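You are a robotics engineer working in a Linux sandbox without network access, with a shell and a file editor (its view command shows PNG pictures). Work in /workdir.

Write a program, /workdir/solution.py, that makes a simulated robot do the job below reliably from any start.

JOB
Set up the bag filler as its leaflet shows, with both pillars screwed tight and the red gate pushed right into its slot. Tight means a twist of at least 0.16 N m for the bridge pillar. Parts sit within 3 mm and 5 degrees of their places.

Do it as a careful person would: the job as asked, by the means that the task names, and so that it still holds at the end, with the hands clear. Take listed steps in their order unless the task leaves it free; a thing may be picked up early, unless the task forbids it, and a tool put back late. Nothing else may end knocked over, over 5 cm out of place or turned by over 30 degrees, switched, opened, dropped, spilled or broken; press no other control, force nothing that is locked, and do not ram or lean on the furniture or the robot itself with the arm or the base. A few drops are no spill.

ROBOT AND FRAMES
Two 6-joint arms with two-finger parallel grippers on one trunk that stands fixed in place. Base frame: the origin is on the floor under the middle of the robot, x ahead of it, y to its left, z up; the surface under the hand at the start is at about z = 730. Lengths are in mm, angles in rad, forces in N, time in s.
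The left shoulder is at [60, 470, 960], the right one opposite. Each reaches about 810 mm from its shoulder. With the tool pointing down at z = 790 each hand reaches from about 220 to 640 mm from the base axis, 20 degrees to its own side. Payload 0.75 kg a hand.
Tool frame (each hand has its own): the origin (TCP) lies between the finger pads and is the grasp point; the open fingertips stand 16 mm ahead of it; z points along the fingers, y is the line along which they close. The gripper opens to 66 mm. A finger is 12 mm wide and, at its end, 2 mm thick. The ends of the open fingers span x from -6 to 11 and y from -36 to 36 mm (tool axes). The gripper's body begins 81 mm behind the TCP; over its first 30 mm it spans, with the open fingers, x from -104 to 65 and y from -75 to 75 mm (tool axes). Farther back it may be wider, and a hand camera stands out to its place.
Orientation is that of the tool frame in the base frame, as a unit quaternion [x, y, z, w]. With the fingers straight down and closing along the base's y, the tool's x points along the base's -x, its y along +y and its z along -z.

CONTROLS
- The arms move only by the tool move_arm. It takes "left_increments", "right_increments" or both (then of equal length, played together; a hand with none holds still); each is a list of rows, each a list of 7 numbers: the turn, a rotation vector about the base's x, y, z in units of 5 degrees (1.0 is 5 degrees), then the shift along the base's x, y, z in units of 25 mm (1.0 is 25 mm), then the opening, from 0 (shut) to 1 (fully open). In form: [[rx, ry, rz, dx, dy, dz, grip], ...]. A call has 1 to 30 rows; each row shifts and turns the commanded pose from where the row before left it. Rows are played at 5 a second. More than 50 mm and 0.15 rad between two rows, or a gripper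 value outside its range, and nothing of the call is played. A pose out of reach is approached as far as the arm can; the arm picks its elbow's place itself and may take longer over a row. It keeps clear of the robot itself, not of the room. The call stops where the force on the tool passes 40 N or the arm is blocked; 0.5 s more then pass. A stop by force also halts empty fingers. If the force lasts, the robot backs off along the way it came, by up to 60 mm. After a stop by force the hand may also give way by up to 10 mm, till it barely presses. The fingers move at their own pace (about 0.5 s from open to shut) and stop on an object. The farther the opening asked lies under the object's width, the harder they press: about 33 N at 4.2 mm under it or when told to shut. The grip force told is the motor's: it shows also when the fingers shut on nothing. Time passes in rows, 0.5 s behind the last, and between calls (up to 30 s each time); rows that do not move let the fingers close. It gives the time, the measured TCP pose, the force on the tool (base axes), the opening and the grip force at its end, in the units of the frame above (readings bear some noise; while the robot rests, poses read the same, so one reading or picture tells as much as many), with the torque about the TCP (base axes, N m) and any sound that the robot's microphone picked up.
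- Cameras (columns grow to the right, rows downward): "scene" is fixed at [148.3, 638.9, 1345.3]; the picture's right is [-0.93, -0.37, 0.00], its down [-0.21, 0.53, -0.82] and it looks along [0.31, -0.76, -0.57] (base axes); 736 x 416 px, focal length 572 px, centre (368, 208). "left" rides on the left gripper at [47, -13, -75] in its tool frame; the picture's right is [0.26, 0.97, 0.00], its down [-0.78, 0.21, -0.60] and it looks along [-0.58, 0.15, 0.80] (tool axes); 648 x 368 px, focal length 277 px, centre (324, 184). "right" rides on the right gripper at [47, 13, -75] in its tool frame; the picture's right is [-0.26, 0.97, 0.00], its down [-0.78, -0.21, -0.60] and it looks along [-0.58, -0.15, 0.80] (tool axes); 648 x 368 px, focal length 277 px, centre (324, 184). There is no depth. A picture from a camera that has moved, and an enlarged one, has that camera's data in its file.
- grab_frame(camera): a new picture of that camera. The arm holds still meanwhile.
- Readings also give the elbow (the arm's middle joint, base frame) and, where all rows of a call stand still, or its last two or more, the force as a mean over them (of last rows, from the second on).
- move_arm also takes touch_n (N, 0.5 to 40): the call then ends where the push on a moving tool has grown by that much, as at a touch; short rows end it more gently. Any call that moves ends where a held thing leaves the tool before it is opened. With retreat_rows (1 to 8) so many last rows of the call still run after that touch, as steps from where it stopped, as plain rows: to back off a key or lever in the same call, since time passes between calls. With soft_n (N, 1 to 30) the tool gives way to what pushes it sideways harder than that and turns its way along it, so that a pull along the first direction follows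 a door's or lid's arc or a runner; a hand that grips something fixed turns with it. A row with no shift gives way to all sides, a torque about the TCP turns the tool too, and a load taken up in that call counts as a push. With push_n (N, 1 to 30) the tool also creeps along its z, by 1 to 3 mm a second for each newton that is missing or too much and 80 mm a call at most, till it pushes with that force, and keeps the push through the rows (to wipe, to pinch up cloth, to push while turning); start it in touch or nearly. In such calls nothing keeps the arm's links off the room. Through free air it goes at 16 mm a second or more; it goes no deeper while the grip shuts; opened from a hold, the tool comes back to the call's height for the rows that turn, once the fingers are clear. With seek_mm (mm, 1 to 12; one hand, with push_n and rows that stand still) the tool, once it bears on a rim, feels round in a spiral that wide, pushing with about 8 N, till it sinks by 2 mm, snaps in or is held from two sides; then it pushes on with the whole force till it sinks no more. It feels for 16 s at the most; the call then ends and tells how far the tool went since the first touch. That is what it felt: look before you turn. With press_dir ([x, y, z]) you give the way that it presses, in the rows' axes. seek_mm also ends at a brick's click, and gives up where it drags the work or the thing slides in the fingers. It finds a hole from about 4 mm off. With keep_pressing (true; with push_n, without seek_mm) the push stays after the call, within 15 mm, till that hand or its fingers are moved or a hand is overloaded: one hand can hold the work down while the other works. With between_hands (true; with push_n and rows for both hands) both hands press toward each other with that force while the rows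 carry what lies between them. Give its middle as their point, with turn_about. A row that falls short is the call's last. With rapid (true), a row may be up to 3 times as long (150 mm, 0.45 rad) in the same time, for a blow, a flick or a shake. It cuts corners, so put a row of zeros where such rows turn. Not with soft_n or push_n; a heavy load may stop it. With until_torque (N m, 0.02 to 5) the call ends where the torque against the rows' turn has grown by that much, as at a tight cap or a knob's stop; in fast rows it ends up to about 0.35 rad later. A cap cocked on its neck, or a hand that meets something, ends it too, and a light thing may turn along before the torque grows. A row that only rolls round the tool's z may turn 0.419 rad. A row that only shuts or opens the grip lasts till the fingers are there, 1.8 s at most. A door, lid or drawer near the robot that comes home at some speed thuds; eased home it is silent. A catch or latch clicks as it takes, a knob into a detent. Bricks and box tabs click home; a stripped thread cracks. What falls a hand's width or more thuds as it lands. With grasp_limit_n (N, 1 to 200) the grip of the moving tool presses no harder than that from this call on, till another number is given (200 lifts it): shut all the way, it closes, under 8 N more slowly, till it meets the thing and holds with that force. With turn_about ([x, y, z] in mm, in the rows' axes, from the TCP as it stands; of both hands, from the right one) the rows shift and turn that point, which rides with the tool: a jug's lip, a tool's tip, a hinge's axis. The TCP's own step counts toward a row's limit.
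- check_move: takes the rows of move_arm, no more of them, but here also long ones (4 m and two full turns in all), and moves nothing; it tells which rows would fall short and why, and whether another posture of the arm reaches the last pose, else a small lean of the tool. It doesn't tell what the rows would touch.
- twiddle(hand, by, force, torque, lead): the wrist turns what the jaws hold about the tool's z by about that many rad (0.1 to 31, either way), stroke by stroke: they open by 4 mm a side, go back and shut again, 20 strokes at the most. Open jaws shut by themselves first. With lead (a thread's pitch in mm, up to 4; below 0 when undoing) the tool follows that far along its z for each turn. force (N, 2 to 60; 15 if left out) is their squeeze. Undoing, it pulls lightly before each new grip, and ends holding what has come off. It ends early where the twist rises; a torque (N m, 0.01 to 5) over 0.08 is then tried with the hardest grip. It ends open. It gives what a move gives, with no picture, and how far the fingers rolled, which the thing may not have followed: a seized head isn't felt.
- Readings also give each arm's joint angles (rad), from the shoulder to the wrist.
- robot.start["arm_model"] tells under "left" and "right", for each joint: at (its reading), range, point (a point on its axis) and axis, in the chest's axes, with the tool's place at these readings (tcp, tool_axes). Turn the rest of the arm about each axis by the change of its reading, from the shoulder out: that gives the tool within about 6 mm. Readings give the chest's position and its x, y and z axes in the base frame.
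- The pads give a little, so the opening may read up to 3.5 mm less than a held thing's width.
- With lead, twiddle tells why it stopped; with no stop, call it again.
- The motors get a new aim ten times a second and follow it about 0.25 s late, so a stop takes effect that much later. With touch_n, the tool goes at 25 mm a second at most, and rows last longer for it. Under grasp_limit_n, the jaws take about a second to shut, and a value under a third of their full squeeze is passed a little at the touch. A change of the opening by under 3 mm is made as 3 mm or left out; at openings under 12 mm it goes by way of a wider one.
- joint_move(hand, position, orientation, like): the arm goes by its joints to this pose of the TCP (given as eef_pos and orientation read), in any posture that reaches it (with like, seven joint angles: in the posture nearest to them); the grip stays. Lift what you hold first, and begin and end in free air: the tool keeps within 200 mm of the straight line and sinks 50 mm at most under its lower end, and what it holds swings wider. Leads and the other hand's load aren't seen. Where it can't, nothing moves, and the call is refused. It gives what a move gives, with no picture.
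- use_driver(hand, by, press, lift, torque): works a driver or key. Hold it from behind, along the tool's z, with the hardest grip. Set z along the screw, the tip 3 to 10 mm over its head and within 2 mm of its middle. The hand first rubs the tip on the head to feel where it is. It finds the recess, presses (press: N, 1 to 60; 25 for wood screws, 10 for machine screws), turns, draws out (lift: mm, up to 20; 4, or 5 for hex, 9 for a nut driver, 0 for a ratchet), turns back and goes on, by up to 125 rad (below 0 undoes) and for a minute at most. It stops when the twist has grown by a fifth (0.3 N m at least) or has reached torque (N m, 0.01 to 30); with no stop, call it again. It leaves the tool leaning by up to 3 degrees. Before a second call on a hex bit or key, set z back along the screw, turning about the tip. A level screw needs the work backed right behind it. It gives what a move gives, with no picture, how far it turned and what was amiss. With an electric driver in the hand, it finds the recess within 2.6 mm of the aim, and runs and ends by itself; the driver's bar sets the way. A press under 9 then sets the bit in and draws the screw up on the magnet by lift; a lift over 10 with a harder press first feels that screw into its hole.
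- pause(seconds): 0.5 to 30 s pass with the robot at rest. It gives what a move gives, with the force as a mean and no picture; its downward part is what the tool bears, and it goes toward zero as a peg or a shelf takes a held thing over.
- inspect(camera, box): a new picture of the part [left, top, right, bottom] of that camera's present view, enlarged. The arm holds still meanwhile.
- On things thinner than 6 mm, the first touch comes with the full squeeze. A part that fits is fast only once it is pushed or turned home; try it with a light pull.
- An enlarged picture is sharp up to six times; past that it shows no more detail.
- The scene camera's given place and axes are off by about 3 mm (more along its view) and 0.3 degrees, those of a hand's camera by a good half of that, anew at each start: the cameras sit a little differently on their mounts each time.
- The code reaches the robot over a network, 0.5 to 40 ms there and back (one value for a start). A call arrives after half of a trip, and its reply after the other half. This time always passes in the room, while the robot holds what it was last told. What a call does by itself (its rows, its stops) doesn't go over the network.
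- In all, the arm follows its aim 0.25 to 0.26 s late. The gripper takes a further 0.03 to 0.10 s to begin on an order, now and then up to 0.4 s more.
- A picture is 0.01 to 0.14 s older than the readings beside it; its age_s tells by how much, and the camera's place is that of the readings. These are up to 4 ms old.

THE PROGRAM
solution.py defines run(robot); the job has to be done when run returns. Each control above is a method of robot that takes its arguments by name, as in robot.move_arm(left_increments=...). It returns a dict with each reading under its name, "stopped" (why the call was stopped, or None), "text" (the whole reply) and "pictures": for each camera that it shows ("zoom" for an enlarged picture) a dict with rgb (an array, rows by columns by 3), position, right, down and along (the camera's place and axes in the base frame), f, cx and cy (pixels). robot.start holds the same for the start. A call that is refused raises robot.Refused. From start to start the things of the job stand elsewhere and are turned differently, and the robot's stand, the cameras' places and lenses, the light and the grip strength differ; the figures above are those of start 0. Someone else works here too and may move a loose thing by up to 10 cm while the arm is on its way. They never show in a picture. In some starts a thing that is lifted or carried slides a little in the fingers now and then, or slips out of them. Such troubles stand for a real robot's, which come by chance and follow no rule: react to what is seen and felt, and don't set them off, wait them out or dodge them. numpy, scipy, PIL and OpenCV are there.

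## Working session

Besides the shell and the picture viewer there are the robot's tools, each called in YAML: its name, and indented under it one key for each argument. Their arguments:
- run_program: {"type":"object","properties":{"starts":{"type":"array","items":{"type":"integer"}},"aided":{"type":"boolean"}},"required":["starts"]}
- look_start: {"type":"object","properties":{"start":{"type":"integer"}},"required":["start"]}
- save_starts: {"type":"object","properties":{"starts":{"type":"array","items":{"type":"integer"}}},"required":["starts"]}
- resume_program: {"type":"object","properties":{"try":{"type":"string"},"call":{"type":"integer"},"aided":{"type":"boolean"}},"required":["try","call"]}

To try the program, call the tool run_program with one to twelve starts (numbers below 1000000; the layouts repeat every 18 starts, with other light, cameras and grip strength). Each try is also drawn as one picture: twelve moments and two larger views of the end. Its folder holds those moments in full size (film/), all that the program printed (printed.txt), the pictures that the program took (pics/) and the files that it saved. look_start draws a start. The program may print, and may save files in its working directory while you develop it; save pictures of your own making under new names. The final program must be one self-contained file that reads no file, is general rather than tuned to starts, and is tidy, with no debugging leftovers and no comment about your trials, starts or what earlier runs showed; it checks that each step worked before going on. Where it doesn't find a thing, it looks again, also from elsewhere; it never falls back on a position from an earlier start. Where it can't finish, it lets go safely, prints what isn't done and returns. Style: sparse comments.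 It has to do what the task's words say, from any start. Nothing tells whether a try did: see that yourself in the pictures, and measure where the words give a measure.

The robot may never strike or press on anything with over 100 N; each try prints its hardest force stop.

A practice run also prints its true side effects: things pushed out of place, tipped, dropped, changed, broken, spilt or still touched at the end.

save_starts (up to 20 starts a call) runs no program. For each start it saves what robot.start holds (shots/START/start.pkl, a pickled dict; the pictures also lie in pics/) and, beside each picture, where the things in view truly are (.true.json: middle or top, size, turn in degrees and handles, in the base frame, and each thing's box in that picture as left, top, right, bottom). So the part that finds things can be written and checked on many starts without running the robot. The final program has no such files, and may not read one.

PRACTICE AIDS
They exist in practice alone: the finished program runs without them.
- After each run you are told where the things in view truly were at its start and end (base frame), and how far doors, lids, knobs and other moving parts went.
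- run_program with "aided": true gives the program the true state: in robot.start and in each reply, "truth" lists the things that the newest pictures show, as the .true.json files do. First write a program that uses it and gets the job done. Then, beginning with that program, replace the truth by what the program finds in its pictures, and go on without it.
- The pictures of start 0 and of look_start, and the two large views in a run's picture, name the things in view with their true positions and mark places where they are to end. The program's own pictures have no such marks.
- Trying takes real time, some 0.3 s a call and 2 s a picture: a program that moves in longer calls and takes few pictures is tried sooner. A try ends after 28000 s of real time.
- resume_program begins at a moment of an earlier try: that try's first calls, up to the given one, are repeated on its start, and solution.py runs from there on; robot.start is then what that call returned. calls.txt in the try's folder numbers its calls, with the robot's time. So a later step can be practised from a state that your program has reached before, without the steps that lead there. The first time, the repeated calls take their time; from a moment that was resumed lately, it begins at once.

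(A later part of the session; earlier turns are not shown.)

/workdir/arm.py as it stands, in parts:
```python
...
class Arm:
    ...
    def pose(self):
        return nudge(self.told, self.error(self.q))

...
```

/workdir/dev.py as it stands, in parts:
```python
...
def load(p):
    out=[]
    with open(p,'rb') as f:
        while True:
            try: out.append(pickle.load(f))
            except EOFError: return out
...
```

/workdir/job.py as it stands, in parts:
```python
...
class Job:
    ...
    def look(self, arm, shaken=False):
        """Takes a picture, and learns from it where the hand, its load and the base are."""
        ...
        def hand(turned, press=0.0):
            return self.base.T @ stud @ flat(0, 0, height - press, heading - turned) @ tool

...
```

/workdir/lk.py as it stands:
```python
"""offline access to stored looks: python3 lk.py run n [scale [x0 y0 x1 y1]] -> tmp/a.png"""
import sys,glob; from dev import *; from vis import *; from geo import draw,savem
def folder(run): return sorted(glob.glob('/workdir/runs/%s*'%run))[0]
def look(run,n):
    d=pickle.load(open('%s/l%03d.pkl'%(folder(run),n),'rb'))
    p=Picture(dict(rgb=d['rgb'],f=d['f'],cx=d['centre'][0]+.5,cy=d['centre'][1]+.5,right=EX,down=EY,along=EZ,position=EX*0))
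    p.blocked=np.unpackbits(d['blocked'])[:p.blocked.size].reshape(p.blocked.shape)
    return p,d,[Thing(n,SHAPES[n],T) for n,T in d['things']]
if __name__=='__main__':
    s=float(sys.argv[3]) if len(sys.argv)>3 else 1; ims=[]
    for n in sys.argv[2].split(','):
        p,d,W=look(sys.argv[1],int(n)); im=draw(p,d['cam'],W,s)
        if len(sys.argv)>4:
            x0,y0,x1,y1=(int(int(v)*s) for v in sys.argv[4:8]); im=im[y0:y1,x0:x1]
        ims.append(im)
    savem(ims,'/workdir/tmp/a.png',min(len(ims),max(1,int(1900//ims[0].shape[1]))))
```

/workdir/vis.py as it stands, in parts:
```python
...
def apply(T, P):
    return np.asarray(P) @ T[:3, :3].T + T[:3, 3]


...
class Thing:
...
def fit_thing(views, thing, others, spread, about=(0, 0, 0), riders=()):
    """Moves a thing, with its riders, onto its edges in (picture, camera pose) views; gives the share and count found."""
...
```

```bash
cd /workdir && tail -42 runs/032_start7/mon.txt | sed 's/  */ /g' | cut -c1-230; python3 - <<'E'
from dev import *
L=load('runs/032_start7/log.pkl')
for i in range(172,len(L)):
    n,k,r=L[i]
    side='left' if 'left_increments' in k else 'right'
    if n=='move_arm': print(i,len(k[side+'_increments']),r['t'],np.round(r[side+'_eef_pos'],0),r[side+'_grip_width'],r[side+'_gripper_force'],np.round(r[side+'_force'],0),r['stopped'])
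E
```

```text
 172 watch pillar [505.65 63.27 738.41] moved [-0.15 -0.06 -0.02 0. 0. -0. ] pillar 0.96/106
 172 settle 0 [ 1.51 -0.98 1.13 -0.2 -0.29 -0.03]
 174 look 32 l [503.1 63.7 809.6] surp [-0.12 -0.65 0.39 0.09 0.05 0.07] base [0. 0. 0.] cam 0.97/143 base 0.91/29
 174 watch pillar [505.58 63.26 738.74] moved [-0.07 -0. 0.34 0. -0. -0. ] pillar 0.93/170
 181 settle 7 [ 0.11 -0.49 0.61 0.02 -0.1 0.07]
 182 grip 0 22.80 32.10 shift [ 0.14 -0.11 0.68 -0.1 0.13 -0.05]
 184 look 33 l [502.3 65. 841.4] surp [-0.19 0.07 -0.24 0.01 -0.01 -0.02] base [ 0.03 -0.02 0.01] pillar 0.77/61 pillar 0.91/70 cam 1.00/107 base 1.00/31 hold [-0.87 0.04 -5.1 -0.04 -0.95 0.03]
 184 PUT
 187 look 34 l [499. -43.6 839.9] surp [0. 0. 0. 0. 0. 0.] base [0. 0. 0.] pillar 0.53/43 pillar 0.76/57 cam 0.10/28 cam 0.22/65 base 0.08/22 hold [-0.25 -0.08 -7.33 -0.4 8.3 0.35]
 197 settle 9 [ -0.35 11.7 -14.12 1.79 1.07 0.35]
 203 advance 6 to 14.60 reached 27.14 off [ 0.04 -3.45 0. -0.14 -0.41 0.27] F [ 5.2 -8.7 6.5]
 204 look 35 l [466.7 -86.7 851.3] surp [0. 0. 0. 0. 0. 0.] base [0. 0. 0.] pillar 0.33/24 pillar 0.63/46 cam 0.16/49 cam 0.19/57 base 0.14/15 hold [ 1.16 -0.24 -8.85 -0.2 14.99 -0.12]
 208 advance 4 to -9 reached 24.06 off [ 2.6 -6.84 -0.29 2.93 2.14 0.45] F [-3.5 2.8 8.8]
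 209 !! look Lost the pillar is not in the hand
 209 !! put Lost the pillar is not in the hand
 209 Traceback (most recent call last):
 File "solution.py", line 8, in run
 job.set_pillar(); save(job)
 ~~~~~~~~~~~~~~^^
 File "/workdir/job.py", line 396, in set_pillar
 self.mount(pillar, (0, y, BASE_TOP + THREAD), STUD_TOP - BASE_TOP - THREAD)
 ~~~~~~~~~~^^^^^^^^^^^^^^^^^^^^^^^^^^^^^^^^^^^^^^^^^^^^^^^^^^^^^^^^^^^^^^^^^
 File "/workdir/job.py", line 274, in mount
 self.put(stage.arm, seat, depth, mm)
 ~~~~~~~~^^^^^^^^^^^^^^^^^^^^^^^^^^^^
 File "/workdir/mon.py", line 17, in g
 try: r=f(*a,**k)
 ~^^^^^^^^
 File "/workdir/job.py", line 230, in put
 self.look(arm)
 ~~~~~~~~~^^^^^
 File "/workdir/mon.py", line 17, in g
 try: r=f(*a,**k)
 ~^^^^^^^^
 File "/workdir/job.py", line 88, in look
 self.see_hold(arm, pic)
 ~~~~~~~~~~~~~^^^^^^^^^^
 File "/workdir/job.py", line 126, in see_hold
 raise Lost("the %s is not in the hand" % arm.held.name)
job.Lost: the pillar is not in the hand

 210 TRUTH cup [368, -135] y-1 t0 z739 | bridge [265, -279] y0 t0 z741 | gate [302, -51] y0 t0 z751 | hopper [434, -471] y0 t0 z747 | cover [281, -484] y41 t0 z739 | pillar [457, -78] y-26 t24 z747 | pillar [405, -348] y-12 t0 z75
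173 7 279.7 [498.  67. 809.] 44.1 0.1 [ 1. -2.  3.] None
175 1 280.5 [496.  69. 806.] 44.1 0.1 [ 1. -1.  2.] None
176 1 281.2 [496.  69. 805.] 44.1 0.0 [-4.  4.  4.] None
177 1 281.9 [497.  67. 806.] 44.1 0.0 [ 3. -4. -5.] None
178 1 282.7 [497.  67. 807.] 44.1 0.0 [ 6. -7. -4.] None
179 1 283.4 [496.  69. 806.] 44.1 0.2 [ 1. -2. -5.] None
180 1 284.1 [496.  69. 806.] 44.1 0.0 [ 1. -1. -6.] None
181 1 284.8 [497.  69. 807.] 44.1 0.1 [ 3. -4. -4.] None
182 1 285.7 [497.  69. 808.] 22.8 32.1 [ 1. -2.  1.] None
183 8 287.8 [497.  69. 841.] 10.8 32.2 [ 1. -1. -0.] None
185 10 290.6 [494. -39. 839.] 11.0 31.8 [-11.  25.  -2.] None
188 11 294.4 [497. -46. 837.] 11.0 31.7 [10.  1. -0.] None
189 1 295.1 [474. -66. 838.] 11.0 31.9 [ 2.  7. -7.] None
190 1 295.8 [454. -81. 838.] 11.0 32.1 [-1. 12. -8.] None
191 1 296.7 [455. -81. 838.] 11.0 32.0 [-4. 11. -8.] None
192 1 297.4 [455. -81. 838.] 11.0 32.1 [ -1.   8. -11.] None
193 1 298.1 [456. -81. 839.] 11.0 31.9 [ -4.  10. -14.] None
194 1 298.8 [457. -81. 839.] 11.0 32.3 [-11.  18. -14.] None
195 1 299.5 [457. -81. 839.] 11.0 32.2 [ -6.   9. -15.] None
196 1 300.3 [462. -92. 867.] 11.0 31.8 [ 2. -3. -5.] None
197 1 301.0 [460. -89. 858.] 11.0 32.0 [-0.  0.  2.] None
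198 1 301.7 [460. -86. 852.] 11.0 32.5 [ 0. -2.  2.] None
199 1 302.4 [460. -84. 850.] 11.0 32.1 [-3.  2.  3.] None
200 1 303.1 [460. -84. 850.] 11.0 32.0 [ 4. -6.  3.] None
201 1 303.9 [461. -83. 850.] 11.0 32.0 [ 2. -3.  5.] None
202 1 304.7 [461. -83. 850.] 11.0 31.9 [ 1. -3.  7.] None
203 1 305.4 [461. -83. 850.] 11.0 32.0 [ 5. -9.  6.] None
205 1 306.3 [462. -85. 849.] 11.0 32.0 [ 1. -2.  7.] None
206 1 307.1 [465. -87. 848.] 11.0 32.3 [ 1. -2.  6.] None
207 1 307.8 [465. -87. 847.] 11.0 32.2 [-1.  1.  8.] None
208 1 308.5 [465. -88. 847.] 11.0 32.1 [-4.  3.  9.] None
```

```bash
cd /workdir && cat > h2.py <<'E'
import sys,glob,time; from lk import *; from plan import *
rows=[]
for run in ('032_start7','032_start1','032_start4','029_start3','030_start1','030_start0'):
    last=None
    for f in sorted(glob.glob(folder(run)+'/l[0-9]*.pkl')):
        n=int(f[-7:-4]); p,d,W=look(run,n)
        if not d['held']: last=None; continue
        hold=d['first'] if last is None else last
        last=d['hold']; hand=d['cam']@inv(d['mount'])
        down=hand[:3,:3].T@-EZ
        out=[]; t=time.time()
        for slid,wide in ((0,1),(0,3),(9,2),(18,2),(27,2)):
            part=Thing(d['held'],SHAPES[d['held']],pose(down*slid)@hold)
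            share,count=fit_thing([(p,d['mount'])],part,[],(2*wide,.5,2*wide,.03,.04*wide,.03),apply(inv(hold),PAD))
            g=gap(part.T@pose(apply(inv(hold),PAD)),hold@pose(apply(inv(hold),PAD)))
            out.append('%.2f/%3d s%3d %4.1f %4.1f°'%(share,count,count*(2-1/max(share,.01)),np.linalg.norm(g[:3]),np.degrees(np.linalg.norm(g[3:]))))
        print(run,n,d['held'][:4],' | '.join(out),'%.1fs'%(time.time()-t))
E
python3 h2.py
```

```text
032_start7 10 pill 0.96/135 s130  1.0  0.5° | 0.96/135 s130  1.0  0.5° | 0.96/135 s130  1.1  0.6° | 0.71/101 s 58 18.1  0.4° | 0.61/ 94 s 35 30.9  4.4° 0.2s
032_start7 11 pill 0.97/135 s131  0.0  0.2° | 0.97/135 s131  0.0  0.2° | 0.98/136 s133  0.2  0.1° | 0.53/ 76 s  8 22.4  1.2° | 0.55/ 82 s 15 33.0  1.7° 0.2s
032_start7 12 pill 0.96/134 s129  0.1  0.1° | 0.96/134 s129  0.2  0.1° | 0.96/135 s130  0.4  0.2° | 0.53/ 75 s  8 17.5  1.7° | 0.62/ 92 s 36 32.7  1.7° 0.2s
032_start7 13 pill 0.91/126 s113  0.0  0.5° | 0.92/127 s115  0.0  0.5° | 0.88/122 s106  0.3  0.6° | 0.56/ 80 s 18 16.3  3.1° | 0.59/ 88 s 28 32.7  1.7° 0.2s
032_start7 33 pill 0.77/ 61 s 43  2.7  1.3° | 0.91/ 70 s 62  5.2  1.0° | 0.72/ 57 s 34 13.2  1.4° | 0.73/ 58 s 37 18.7  0.4° | 0.86/ 76 s 64 29.9  2.3° 0.1s
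032_start7 34 pill 0.53/ 43 s  4  0.4  0.4° | 0.76/ 57 s 38  2.8  9.3° | 0.51/ 40 s  1 10.5  1.9° | 0.47/ 37 s -4 16.6  1.9° | 0.47/ 36 s -4 28.3  0.5° 0.1s
032_start7 35 pill 0.33/ 24 s-25  1.1  0.8° | 0.63/ 46 s 18  2.8  6.7° | 0.51/ 38 s  1  9.4  2.2° | 0.35/ 25 s-21 19.4  2.0° | 0.32/ 23 s-25 25.0  2.5° 0.1s
032_start1 10 pill 0.98/113 s111  0.5  1.0° | 0.98/113 s111  0.6  1.1° | 0.98/114 s112  0.3  1.0° | 0.62/ 80 s 30 16.8  3.0° | 0.44/ 74 s-22 32.1 12.4° 0.2s
032_start1 11 pill 0.83/ 96 s 76  0.1  0.1° | 0.84/ 97 s 78  0.1  0.1° | 0.85/ 96 s 79  0.4  0.2° | 0.36/ 44 s-33 16.3  3.7° | 0.46/ 65 s-10 28.5  4.1° 0.2s
032_start1 12 pill 0.88/103 s 89  0.1  0.3° | 0.88/104 s 90  0.2  0.4° | 0.88/104 s 90  0.4  0.7° | 0.51/ 70 s  2 21.6  5.7° | 0.49/ 70 s -2 28.2  1.9° 0.2s
032_start1 13 pill 0.94/111 s104  0.2  0.7° | 0.94/111 s104  0.2  0.7° | 0.92/109 s100  0.2  0.9° | 0.47/ 56 s -7 14.7  3.8° | 0.46/ 71 s-12 29.2 10.0° 0.2s
032_start1 18 pill 0.95/102 s 97  1.0  0.5° | 0.95/102 s 97  1.0  0.5° | 0.95/103 s 98  1.0  0.6° | 0.54/ 75 s  9 22.7  5.0° | 0.50/ 68 s  0 30.0  3.7° 0.2s
032_start1 19 pill 0.95/103 s 98  0.3  0.1° | 0.95/103 s 98  0.4  0.1° | 0.95/104 s 99  0.7  0.3° | 0.40/ 55 s-28 23.0  3.6° | 0.60/ 81 s 26 30.8  2.6° 0.2s
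032_start1 20 pill 0.94/102 s 96  0.1  0.1° | 0.94/101 s 94  0.2  0.1° | 0.93/101 s 93  0.5  0.2° | 0.48/ 63 s -4 21.6  7.8° | 0.54/ 72 s  9 31.2  1.6° 0.2s
032_start1 21 pill 0.89/ 96 s 84  0.3  0.4° | 0.90/ 97 s 86  0.4  0.4° | 0.91/ 98 s 88  0.7  0.6° | 0.46/ 62 s -9 23.1  4.0° | 0.56/ 74 s 15 30.0  1.8° 0.2s
032_start1 41 pill 0.94/128 s120  0.1  1.3° | 0.94/128 s120  0.1  1.3° | 0.93/127 s118  0.2  1.3° | 0.59/ 86 s 26 20.9  4.9° | 0.62/ 90 s 35 28.6  7.6° 0.2s
032_start1 42 pill 0.89/121 s106  0.1  0.1° | 0.88/120 s104  0.1  0.1° | 0.88/120 s104  0.0  0.0° | 0.47/ 70 s -9 24.5  6.8° | 0.47/ 67 s-10 28.6  6.1° 0.2s
032_start1 43 pill 0.94/128 s120  0.0  0.0° | 0.95/129 s121  0.0  0.0° | 0.94/128 s120  0.1  0.1° | 0.41/ 61 s-26 25.3  4.8° | 0.53/ 78 s 10 30.7  2.8° 0.2s
032_start1 44 pill 0.93/127 s118  0.0  0.2° | 0.93/127 s118  0.1  0.2° | 0.92/125 s113  0.2  0.1° | 0.93/127 s118  0.3  0.1° | 0.54/ 79 s 12 30.5  2.8° 0.2s
032_start1 77 cup 0.88/105 s 91  2.9  2.4° | 0.87/103 s 88  3.3  2.4° | 0.86/102 s 86  3.2  2.3° | 0.86/102 s 84  3.1  2.3° | 0.30/ 35 s-48 13.3  2.1° 0.2s
032_start1 78 cup 0.89/105 s 92  0.1  0.5° | 0.89/105 s 92  0.1  0.5° | 0.87/104 s 89  0.4  0.6° | 0.38/ 63 s-40 27.9  4.2° | 0.52/ 90 s  8 34.9  1.2° 0.2s
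032_start1 79 cup 0.92/109 s100  0.2  0.1° | 0.94/111 s104  0.2  0.1° | 0.90/107 s 95  0.4  0.0° | 0.62/ 81 s 31  6.6  9.0° | 0.36/ 64 s-50 36.5  5.7° 0.2s
032_start1 80 cup 0.90/107 s 95  0.2  0.2° | 0.90/106 s 94  0.3  0.2° | 0.91/109 s 98  0.5  0.1° | 0.57/ 72 s 18  5.2  4.9° | 0.36/ 61 s-49 37.1  3.3° 0.2s
032_start1 81 cup 0.93/110 s102  0.2  0.1° | 0.93/110 s102  0.2  0.1° | 0.90/106 s 94  0.7  0.1° | 0.91/108 s 97  1.4  0.3° | 0.54/ 92 s 12 35.7  1.5° 0.2s
032_start1 82 cup 0.89/105 s 92  0.1  0.4° | 0.89/105 s 92  0.1  0.4° | 0.89/105 s 92  0.5  0.4° | 0.87/104 s 88  1.7  1.5° | 0.32/ 58 s-63 29.4  1.2° 0.2s
032_start1 87 brid 0.90/255 s227  1.2  0.3° | 0.91/256 s230  1.2  0.3° | 0.90/255 s227  1.2  0.3° | 0.90/255 s227  1.2  0.3° | 0.18/ 50 s-174 20.1 13.8° 0.4s
032_start1 88 brid 0.83/233 s184  0.1  0.2° | 0.83/233 s184  0.1  0.2° | 0.83/233 s184  0.1  0.2° | 0.83/233 s184  0.2  0.3° | 0.14/ 40 s-195 28.8  1.9° 0.4s
032_start1 89 brid 0.83/234 s186  0.0  0.0° | 0.83/234 s186  0.0  0.0° | 0.83/234 s186  0.1  0.0° | 0.25/ 68 s-139 14.1  7.9° | 0.24/ 63 s-142 18.3  9.5° 0.4s
032_start1 90 brid 0.83/234 s186  0.0  0.0° | 0.83/234 s186  0.0  0.0° | 0.83/234 s186  0.0  0.0° | 0.31/ 88 s-111 12.5  9.6° | 0.21/ 64 s-171 21.5  3.4° 0.4s
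032_start1 91 brid 0.83/234 s186  0.0  0.0° | 0.83/234 s186  0.0  0.0° | 0.83/234 s186  0.0  0.0° | 0.83/234 s186  0.1  0.0° | 0.22/ 60 s-154 20.2 13.7° 0.4s
032_start1 92 brid 0.83/235 s188  0.1  1.7° | 0.83/235 s188  0.1  1.7° | 0.83/235 s188  0.1  1.7° | 0.83/235 s188  0.1  1.7° | 0.20/ 56 s-173 17.0 10.4° 0.4s
032_start1 97 gate 0.98/ 59 s 58  0.4  0.2° | 0.98/ 57 s 56  0.5  0.3° | 0.81/ 47 s 36  4.0  2.1° | 0.59/ 33 s  9 13.1  7.1° | 0.65/ 37 s 17 19.5 10.8° 0.1s
032_start1 98 gate 0.98/ 57 s 56  0.1  0.1° | 0.98/ 57 s 56  0.1  0.1° | 0.84/ 49 s 40  2.1  1.1° | 0.59/ 33 s  9 13.3  7.3° | 0.63/ 36 s 14 19.5 10.9° 0.1s
032_start1 99 gate 0.98/ 59 s 58  0.1  0.1° | 0.97/ 58 s 55  0.2  0.1° | 0.86/ 50 s 41  2.0  1.0° | 0.59/ 33 s  9 13.1  7.2° | 0.57/ 33 s  8 19.5 10.8° 0.1s
032_start1 100 gate 0.97/ 57 s 54  0.0  0.1° | 0.97/ 57 s 54  0.0  0.1° | 0.93/ 54 s 49  1.3  0.7° | 0.59/ 33 s  9 13.1  7.3° | 0.59/ 34 s  9 19.7 11.2° 0.1s
032_start1 105 gate 0.89/ 50 s 44  0.3  2.5° | 0.88/ 50 s 42  0.1  2.6° | 0.73/ 40 s 25  6.1  1.4° | 0.58/ 31 s  8 14.4  4.2° | 0.55/ 32 s  6 21.8  7.2° 0.1s
032_start1 106 gate 0.77/ 44 s 30  2.0  8.6° | 0.79/ 44 s 32  1.1  9.2° | 0.72/ 38 s 22  8.6  6.6° | 0.73/ 37 s 22 15.4  4.3° | 0.43/ 24 s -8 23.6  1.3° 0.1s
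032_start1 107 gate 0.79/ 44 s 32  0.0  0.1° | 0.79/ 44 s 32  0.2  0.1° | 0.78/ 42 s 30  5.2  1.9° | 0.63/ 32 s 13 12.8  4.8° | 0.44/ 23 s -6 20.0  7.4° 0.1s
032_start1 108 gate 0.79/ 44 s 32  0.4  1.5° | 0.79/ 44 s 32  0.3  1.6° | 0.78/ 42 s 30  4.9  3.5° | 0.65/ 36 s 17 11.7  6.1° | 0.52/ 27 s  2 18.8  8.9° 0.1s
032_start1 109 gate 0.79/ 44 s 32  0.4  1.8° | 0.79/ 44 s 32  0.2  1.9° | 0.74/ 40 s 25  5.1  3.9° | 0.64/ 35 s 15 11.5  6.5° | 0.51/ 27 s  0 18.4  9.3° 0.1s
032_start1 110 gate 0.79/ 44 s 32  0.1  0.1° | 0.79/ 44 s 32  0.1  0.1° | 0.78/ 42 s 30  5.1  2.2° | 0.60/ 33 s 10 12.6  5.2° | 0.32/ 18 s-19 19.5 12.6° 0.1s
032_start1 111 gate 0.79/ 44 s 32  0.1  0.1° | 0.79/ 44 s 32  0.3  0.1° | 0.76/ 41 s 28  5.4  2.2° | 0.60/ 33 s 10 12.7  5.1° | 0.32/ 18 s-19 19.5 12.5° 0.1s
032_start1 112 gate 0.79/ 44 s 32  0.2  0.5° | 0.79/ 44 s 32  0.2  0.5° | 0.72/ 39 s 24  5.4  2.7° | 0.60/ 33 s 10 12.3  5.5° | 0.33/ 19 s-19 18.8 13.2° 0.1s
032_start1 113 gate 0.79/ 44 s 32  0.1  0.1° | 0.79/ 44 s 32  0.1  0.1° | 0.78/ 42 s 30  5.0  2.2° | 0.56/ 31 s  6 12.8  5.3° | 0.30/ 17 s-22 19.5 12.6° 0.1s
032_start1 114 gate 0.79/ 44 s 32  0.1  0.1° | 0.79/ 44 s 32  0.1  0.1° | 0.78/ 42 s 30  5.4  2.1° | 0.62/ 34 s 13 12.7  5.0° | 0.32/ 18 s-19 19.5 12.5° 0.1s
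032_start1 115 gate 0.79/ 45 s 33  0.6  2.3° | 0.79/ 45 s 33  0.3  2.4° | 0.76/ 42 s 29  4.9  4.5° | 0.62/ 34 s 13 11.7  7.4° | 0.35/ 20 s-17 18.1 14.3° 0.1s
032_start1 116 gate 0.79/ 45 s 33  0.1  0.2° | 0.79/ 45 s 33  0.4  0.3° | 0.80/ 44 s 33  5.2  2.4° | 0.60/ 33 s 10 12.8  5.6° | 0.44/ 24 s -7 19.7  8.4° 0.1s
032_start1 117 gate 0.79/ 45 s 33  0.0  0.1° | 0.79/ 45 s 33  0.1  0.1° | 0.75/ 42 s 28  5.5  2.3° | 0.57/ 32 s  8 13.1  5.5° | 0.42/ 23 s -9 20.1  8.4° 0.1s
032_start4 10 pill 0.95/127 s121  0.1  0.7° | 0.95/127 s121  0.2  0.7° | 0.95/127 s121  0.1  0.7° | 0.62/ 79 s 30 18.1  0.2° | 0.60/ 75 s 26 35.2  0.4° 0.2s
032_start4 11 pill 0.86/115 s 97  0.1  0.1° | 0.86/115 s 97  0.1  0.1° | 0.86/115 s 97  0.1  0.1° | 0.52/ 66 s  3 17.4  0.5° | 0.53/ 65 s  7 33.6  1.3° 0.2s
032_start4 12 pill 0.91/121 s109  0.0  0.0° | 0.91/121 s109  0.0  0.0° | 0.91/121 s109  0.1  0.1° | 0.56/ 72 s 16 18.2  0.7° | 0.60/ 75 s 24 33.1  3.3° 0.2s
032_start4 13 pill 0.86/114 s 96  0.1  1.0° | 0.86/115 s 97  0.1  1.1° | 0.86/115 s 97  0.1  1.2° | 0.54/ 68 s  9 18.0  1.2° | 0.60/ 75 s 26 32.9  2.7° 0.2s
032_start4 14 pill 0.88/116 s100  0.0  0.0° | 0.88/116 s100  0.0  0.0° | 0.88/117 s101  0.1  0.1° | 0.52/ 66 s  4 18.1  0.5° | 0.64/ 79 s 34 33.1  3.5° 0.2s
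032_start4 15 pill 0.90/123 s110  0.5  0.2° | 0.91/124 s112  0.6  0.2° | 0.90/122 s108  0.5  0.3° | 0.54/ 67 s  9 17.8  0.7° | 0.56/ 70 s 16 32.5  4.1° 0.2s
032_start4 43 pill 0.94/120 s112  1.4  0.8° | 0.94/120 s112  1.4  0.8° | 0.95/121 s114  1.3  0.9° | 0.48/ 69 s -4 17.2  0.3° | 0.55/ 80 s 15 28.9  4.6° 0.2s
032_start4 44 pill 0.91/116 s104  0.1  0.1° | 0.91/116 s104  0.1  0.1° | 0.91/117 s104  0.1  0.1° | 0.41/ 59 s-26 16.4  2.9° | 0.50/ 73 s -1 30.3  3.4° 0.2s
032_start4 45 pill 0.95/122 s116  0.0  0.0° | 0.95/121 s114  0.0  0.0° | 0.95/122 s116  0.1  0.1° | 0.48/ 69 s -4 18.7  0.0° | 0.58/ 85 s 23 31.5  1.6° 0.2s
032_start4 46 pill 0.91/117 s105  0.4  0.4° | 0.91/117 s105  0.4  0.4° | 0.91/117 s105  0.3  0.5° | 0.44/ 63 s-16 18.8  1.3° | 0.54/ 80 s 13 30.7  1.7° 0.2s
032_start4 81 cup 0.60/ 77 s 25  1.4  2.2° | 0.64/ 81 s 34  1.7  2.7° | 0.65/ 82 s 37  2.1  3.0° | 0.10/ 18 s-150 29.7  3.5° | 0.14/ 25 s-129 32.7  4.1° 0.2s
032_start4 82 cup 0.72/ 91 s 54  0.4  1.0° | 0.71/ 90 s 52  0.4  1.0° | 0.66/ 84 s 41  1.2  0.9° | 0.28/ 49 s-78 24.9  2.6° | 0.31/ 56 s-70 34.7  3.3° 0.2s
032_start4 83 cup 0.72/ 92 s 56  0.2  0.4° | 0.72/ 92 s 56  0.2  0.4° | 0.69/ 87 s 47  1.0  0.4° | 0.61/ 77 s 27  2.4  0.5° | 0.23/ 42 s-100 33.6  3.6° 0.2s
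032_start4 84 cup 0.70/ 90 s 51  0.1  0.8° | 0.70/ 90 s 51  0.1  0.8° | 0.71/ 90 s 52  1.1  0.9° | 0.66/ 85 s 42  2.2  0.9° | 0.27/ 51 s-86 32.5  0.5° 0.2s
032_start4 85 cup 0.77/ 98 s 68  0.3  0.3° | 0.77/ 98 s 68  0.4  0.3° | 0.74/ 94 s 61  1.1  0.1° | 0.51/ 66 s  1  3.2  2.7° | 0.24/ 44 s-99 34.4  1.7° 0.2s
032_start4 86 cup 0.78/100 s 72  0.2  0.3° | 0.77/ 99 s 69  0.2  0.4° | 0.74/ 94 s 61  1.1  0.2° | 0.58/ 75 s 21  3.0  0.6° | 0.33/ 63 s-64 34.2  1.2° 0.2s
032_start4 87 cup 0.79/101 s 74  0.2  0.2° | 0.80/102 s 76  0.3  0.2° | 0.75/ 95 s 63  0.9  0.1° | 0.70/ 89 s 50  2.3  0.3° | 0.20/ 39 s-114 32.5  2.5° 0.2s
032_start4 88 cup 0.78/100 s 72  0.4  0.6° | 0.79/101 s 74  0.5  0.7° | 0.79/100 s 73  1.0  0.1° | 0.66/ 84 s 40  2.5  0.4° | 0.31/ 58 s-73 34.0  0.5° 0.2s
032_start4 89 cup 0.82/104 s 80  0.3  0.9° | 0.82/104 s 80  0.3  1.0° | 0.78/100 s 72  0.8  0.8° | 0.35/ 45 s-38  6.2  2.3° | 0.29/ 54 s-79 35.6  7.3° 0.2s
032_start4 90 cup 0.77/ 99 s 69  0.1  0.2° | 0.77/ 98 s 68  0.1  0.2° | 0.82/105 s 81  0.9  0.2° | 0.27/ 51 s-87 33.3  1.1° | 0.32/ 60 s-70 33.0  3.3° 0.2s
032_start4 91 cup 0.82/104 s 80  0.2  0.4° | 0.82/104 s 80  0.2  0.4° | 0.79/100 s 73  1.0  0.2° | 0.26/ 46 s-82 17.8  3.8° | 0.29/ 53 s-77 36.4  0.3° 0.2s
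032_start4 92 cup 0.78/ 99 s 71  0.1  0.1° | 0.78/ 99 s 71  0.1  0.1° | 0.75/ 95 s 63  1.2  0.2° | 0.27/ 51 s-87 32.6  3.4° | 0.25/ 45 s-92 36.3  0.4° 0.2s
032_start4 93 cup 0.84/107 s 87  0.2  0.3° | 0.84/107 s 87  0.2  0.3° | 0.81/103 s 79  1.1  0.1° | 0.76/ 96 s 65  2.4  0.2° | 0.30/ 57 s-76 33.6  3.9° 0.2s
032_start4 94 cup 0.83/106 s 85  0.1  0.1° | 0.83/106 s 85  0.1  0.1° | 0.80/102 s 77  1.1  0.2° | 0.27/ 46 s-81 18.0  9.5° | 0.29/ 56 s-78 33.6  3.8° 0.2s
032_start4 95 cup 0.83/106 s 85  0.1  0.2° | 0.83/106 s 85  0.1  0.2° | 0.79/ 99 s 72  1.1  0.2° | 0.29/ 48 s-72 15.9  6.6° | 0.36/ 66 s-48 35.6  1.3° 0.2s
032_start4 96 cup 0.83/105 s 82  0.2  0.1° | 0.83/105 s 82  0.2  0.1° | 0.64/ 84 s 36  2.4  3.9° | 0.54/ 72 s  9  4.3  4.7° | 0.31/ 57 s-70 35.4  0.7° 0.2s
032_start4 97 cup 0.83/106 s 85  0.2  0.3° | 0.84/107 s 87  0.2  0.4° | 0.80/102 s 77  1.0  0.2° | 0.47/ 59 s -7  5.5  4.5° | 0.26/ 48 s-92 34.8  1.9° 0.2s
032_start4 98 cup 0.83/106 s 85  0.2  0.1° | 0.83/106 s 85  0.2  0.1° | 0.64/ 85 s 37  2.6  4.5° | 0.55/ 74 s 14  4.4  5.1° | 0.31/ 59 s-71 35.5  0.9° 0.2s
032_start4 99 cup 0.83/106 s 85  0.2  0.3° | 0.83/106 s 85  0.2  0.3° | 0.80/102 s 77  1.0  0.1° | 0.76/ 97 s 67  2.3  0.2° | 0.28/ 54 s-82 34.7  4.6° 0.2s
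032_start4 100 cup 0.83/106 s 85  0.3  0.4° | 0.83/106 s 85  0.4  0.4° | 0.81/103 s 79  1.2  0.3° | 0.80/102 s 76  2.2  0.4° | 0.27/ 51 s-85 35.5  2.1° 0.2s
032_start4 101 cup 0.84/107 s 87  0.0  0.3° | 0.84/107 s 87  0.0  0.3° | 0.81/103 s 79  1.0  0.3° | 0.75/ 96 s 64  2.2  0.3° | 0.24/ 43 s-96 38.0  0.9° 0.2s
032_start4 102 cup 0.80/102 s 77  0.1  0.2° | 0.80/102 s 77  0.1  0.2° | 0.77/ 98 s 68  1.1  0.3° | 0.49/ 66 s -1  4.7  6.5° | 0.28/ 53 s-82 35.7  0.9° 0.2s
032_start4 103 cup 0.84/108 s 88  0.1  0.3° | 0.84/108 s 88  0.1  0.3° | 0.82/106 s 83  1.0  0.2° | 0.44/ 56 s-14  5.6  4.4° | 0.32/ 60 s-64 38.1  5.1° 0.2s
032_start4 104 cup 0.76/ 96 s 65  0.1  0.1° | 0.76/ 97 s 67  0.1  0.2° | 0.79/100 s 74  1.2  0.4° | 0.23/ 41 s-99 29.6  2.1° | 0.24/ 46 s-96 34.7  6.2° 0.2s
029_start3 4 gate 0.79/ 48 s 35  0.2  0.5° | 0.79/ 48 s 35  0.7  0.7° | 0.74/ 43 s 28  4.7  1.8° | 0.53/ 30 s  2 12.7  5.2° | 0.25/ 16 s-31 19.2 12.7° 0.1s
029_start3 5 gate 0.79/ 48 s 35  0.2  0.4° | 0.78/ 47 s 34  0.5  0.5° | 0.80/ 47 s 35  4.6  2.4° | 0.56/ 31 s  6 12.1  5.6° | 0.40/ 25 s-13 20.0  8.7° 0.1s
029_start3 6 gate 0.79/ 48 s 35  0.0  0.3° | 0.78/ 47 s 34  0.3  0.4° | 0.80/ 47 s 35  4.7  2.3° | 0.58/ 32 s  9 12.5  5.7° | 0.39/ 24 s-12 19.6  8.7° 0.1s
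029_start3 7 gate 0.78/ 47 s 34  0.7  2.4° | 0.78/ 47 s 34  0.7  2.5° | 0.76/ 44 s 29  4.2  4.7° | 0.66/ 37 s 17 10.9  7.8° | 0.27/ 17 s-28 18.1 14.5° 0.1s
029_start3 12 hopp 0.86/ 93 s 78  1.2  2.4° | 0.86/ 93 s 78  1.4  2.4° | 0.85/ 92 s 76  1.8  2.6° | 0.85/ 92 s 76  2.3  2.9° | 0.17/ 25 s-97 22.3  4.0° 0.2s
029_start3 13 hopp 0.83/ 89 s 71  0.1  0.2° | 0.82/ 88 s 69  0.2  0.2° | 0.82/ 89 s 70  1.1  0.6° | 0.81/ 89 s 68  2.2  1.2° | 0.18/ 25 s-90 21.7  2.7° 0.2s
029_start3 14 hopp 0.81/ 87 s 67  0.1  0.0° | 0.81/ 87 s 67  0.1  0.0° | 0.84/ 91 s 74  0.9  0.4° | 0.51/ 60 s  2  3.2  2.2° | 0.28/ 41 s-62 21.1  2.6° 0.2s
029_start3 15 hopp 0.87/ 93 s 78  0.1  0.2° | 0.87/ 93 s 78  0.2  0.2° | 0.85/ 92 s 76  0.5  0.2° | 0.19/ 25 s-83 18.0  0.4° | 0.20/ 28 s-86 19.8  1.9° 0.2s
029_start3 16 hopp 0.85/ 91 s 75  0.1  0.0° | 0.85/ 91 s 75  0.1  0.0° | 0.84/ 91 s 74  0.9  0.4° | 0.83/ 91 s 73  2.0  1.0° | 0.23/ 33 s-76 21.5  2.3° 0.2s
029_start3 17 hopp 0.83/ 89 s 71  0.2  0.1° | 0.83/ 89 s 71  0.2  0.1° | 0.82/ 89 s 70  0.9  0.4° | 0.83/ 90 s 71  2.0  0.9° | 0.30/ 44 s-58 21.2  2.9° 0.2s
029_start3 18 hopp 0.94/100 s 94  0.3  1.0° | 0.92/ 97 s 88  0.4  1.0° | 0.84/ 89 s 72  0.7  1.3° | 0.83/ 91 s 73  1.7  1.8° | 0.28/ 40 s-62 20.9  2.6° 0.2s
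029_start3 23 cove 0.73/ 83 s 53  0.3  0.5° | 0.74/ 84 s 55  0.3  0.5° | 0.73/ 82 s 51  0.3  0.5° | 0.72/ 81 s 49  0.3  0.4° | 0.03/  3 s-101 25.8  2.3° 0.2s
029_start3 24 cove 0.71/ 79 s 46  0.2  0.4° | 0.72/ 81 s 50  0.2  0.4° | 0.71/ 80 s 48  0.2  0.4° | 0.71/ 80 s 48  0.3  0.4° | 0.06/  7 s-103 24.7  0.9° 0.2s
029_start3 25 cove 0.77/ 86 s 60  0.1  0.1° | 0.77/ 86 s 60  0.1  0.1° | 0.77/ 86 s 60  0.1  0.1° | 0.77/ 86 s 60  0.0  0.1° | 0.05/  6 s-98 25.7  2.3° 0.2s
029_start3 26 cove 0.81/ 88 s 67  0.1  0.9° | 0.81/ 88 s 67  0.1  0.9° | 0.81/ 88 s 67  0.0  0.9° | 0.81/ 88 s 67  0.0  0.9° | 0.07/  8 s-104 24.2  0.3° 0.2s
030_start1 10 pill 0.95/107 s101  0.5  0.2° | 0.95/107 s101  0.5  0.2° | 0.95/107 s101  0.7  0.2° | 0.49/ 69 s -1 21.8  4.8° | 0.62/ 84 s 32 25.1  2.2° 0.2s
030_start1 11 pill 0.79/ 89 s 66  0.1  0.2° | 0.79/ 89 s 66  0.1  0.2° | 0.83/ 94 s 75  0.4  0.2° | 0.32/ 38 s-41 12.5  3.7° | 0.24/ 32 s-70 29.0  5.4° 0.2s
030_start1 12 pill 0.90/101 s 90  0.1  0.1° | 0.90/101 s 90  0.1  0.1° | 0.89/101 s 88  0.3  0.1° | 0.44/ 59 s-15 17.9  1.1° | 0.48/ 69 s -7 31.7  3.1° 0.2s
030_start1 13 pill 0.91/104 s 93  0.1  0.8° | 0.92/105 s 96  0.1  0.8° | 0.92/105 s 96  0.2  0.9° | 0.30/ 42 s-53 21.0  6.9° | 0.40/ 59 s-29 27.3  8.1° 0.2s
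030_start1 18 pill 0.96/116 s111  0.7  0.9° | 0.96/116 s111  0.7  0.9° | 0.98/119 s117  0.7  0.9° | 0.56/ 78 s 16 22.7  5.8° | 0.58/ 80 s 20 30.3  2.4° 0.2s
030_start1 19 pill 0.98/115 s112  0.2  0.2° | 0.98/116 s114  0.2  0.2° | 0.98/116 s114  0.2  0.2° | 0.46/ 66 s -9 23.6  4.7° | 0.61/ 86 s 30 32.4  2.3° 0.2s
030_start1 20 pill 0.91/106 s 94  0.0  0.0° | 0.91/106 s 94  0.0  0.0° | 0.92/108 s 98  0.4  0.2° | 0.44/ 58 s-14 20.4  7.5° | 0.55/ 77 s 14 31.2  1.4° 0.2s
030_start1 21 pill 0.89/ 98 s 85  1.2  1.4° | 0.91/101 s 91  1.3  1.4° | 0.88/ 98 s 84  0.9  1.6° | 0.55/ 75 s 13 21.3  5.1° | 0.61/ 83 s 29 30.3  1.6° 0.2s
030_start0 10 pill 0.94/ 98 s 92  0.7  0.1° | 0.94/ 98 s 92  0.7  0.1° | 0.93/ 97 s 90  0.8  0.2° | 0.59/ 74 s 22 16.0  1.9° | 0.60/ 84 s 29 29.1  1.9° 0.2s
030_start0 11 pill 0.87/ 90 s 76  0.1  0.0° | 0.87/ 90 s 76  0.1  0.0° | 0.88/ 91 s 78  0.6  0.2° | 0.40/ 55 s-26 21.2  5.6° | 0.41/ 57 s-26 27.0  5.2° 0.2s
030_start0 12 pill 0.82/ 85 s 65  0.1  0.2° | 0.81/ 84 s 64  0.2  0.2° | 0.80/ 84 s 63  0.7  0.6° | 0.54/ 62 s 10  9.7  5.0° | 0.39/ 54 s-32 29.1  1.9° 0.2s
030_start0 13 pill 0.89/ 98 s 85  0.5  2.4° | 0.88/ 97 s 84  0.4  2.4° | 0.88/ 98 s 85  0.1  2.6° | 0.39/ 46 s-26 14.7  4.7° | 0.28/ 36 s-55 25.7  1.1° 0.2s
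030_start0 18 pill 0.90/103 s 91  0.6  0.5° | 0.90/103 s 91  0.6  0.5° | 0.89/102 s 89  0.7  0.6° | 0.38/ 54 s-34 24.0  7.3° | 0.50/ 68 s  0 29.6  3.5° 0.2s
030_start0 19 pill 0.95/110 s104  0.2  0.1° | 0.94/109 s102  0.2  0.2° | 0.94/109 s102  0.6  0.3° | 0.36/ 51 s-39 22.8  4.6° | 0.49/ 69 s -1 31.8  2.4° 0.2s
030_start0 20 pill 0.93/108 s 99  0.0  0.1° | 0.93/108 s 99  0.1  0.1° | 0.94/109 s102  0.4  0.2° | 0.32/ 45 s-49 21.2  7.5° | 0.48/ 67 s -5 30.9  2.9° 0.2s
030_start0 21 pill 0.85/ 98 s 80  0.0  0.5° | 0.84/ 97 s 78  0.0  0.5° | 0.88/102 s 88  0.4  0.7° | 0.44/ 60 s-15 21.1  6.3° | 0.52/ 72 s  4 30.9  2.3° 0.2s
```

```bash
cd /workdir && cat > h3.py <<'E'
import sys,glob,time; from lk import *; from plan import *
for run,ns in (('032_start1',(97,100,105,106,108,109,112,115,117)),('029_start3',(4,5,6,7))):
    for n in ns:
        p,d,W=look(run,n); H=d['hold']; I=inv(H)
        print(run,n,'tool y in gate frame (deg x,z)',np.degrees(I[[0,2],1]).round(1),'pad',apply(I,PAD).round(1),'pitch',np.degrees(np.arctan2(I[0,2],-I[2,2])).round(1))
E
python3 h3.py; python3 lk.py 032_start1 105,106,109,115 1.4 100 0 560 368
```

```text
032_start1 97 tool y in gate frame (deg x,z) [-0.3 -0. ] pad [-33.   -0.4  14.3] pitch -0.3
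032_start1 100 tool y in gate frame (deg x,z) [-0.2  0.1] pad [-33.   -0.4  14.2] pitch -0.4
032_start1 105 tool y in gate frame (deg x,z) [-0.4  0.5] pad [-33.8  -0.1  13.8] pitch 8.4
032_start1 106 tool y in gate frame (deg x,z) [-0.2  0.4] pad [-34.6  -0.1  14.4] pitch 17.7
032_start1 108 tool y in gate frame (deg x,z) [-0.2  0.1] pad [-34.4  -0.1  14.1] pitch 16.1
032_start1 109 tool y in gate frame (deg x,z) [ 0.  -0.1] pad [-34.   -0.2  13.8] pitch 14.3
032_start1 112 tool y in gate frame (deg x,z) [ 0.1 -0.2] pad [-33.9  -0.1  13.6] pitch 13.8
032_start1 115 tool y in gate frame (deg x,z) [ 0.3 -0.5] pad [-33.5  -0.2  13.2] pitch 11.5
032_start1 117 tool y in gate frame (deg x,z) [ 0.3 -0.5] pad [-33.6  -0.2  13.2] pitch 11.4
029_start3 4 tool y in gate frame (deg x,z) [-0.1 -0.4] pad [-33.5   0.3  14.4] pitch 12.6
029_start3 5 tool y in gate frame (deg x,z) [ 0.2 -0.5] pad [-33.4   0.3  14.6] pitch 12.3
029_start3 6 tool y in gate frame (deg x,z) [ 0.2 -0.5] pad [-33.4   0.3  14.6] pitch 12.1
029_start3 7 tool y in gate frame (deg x,z) [ 0.7 -0.9] pad [-33.1   0.3  14. ] pitch 9.7
```

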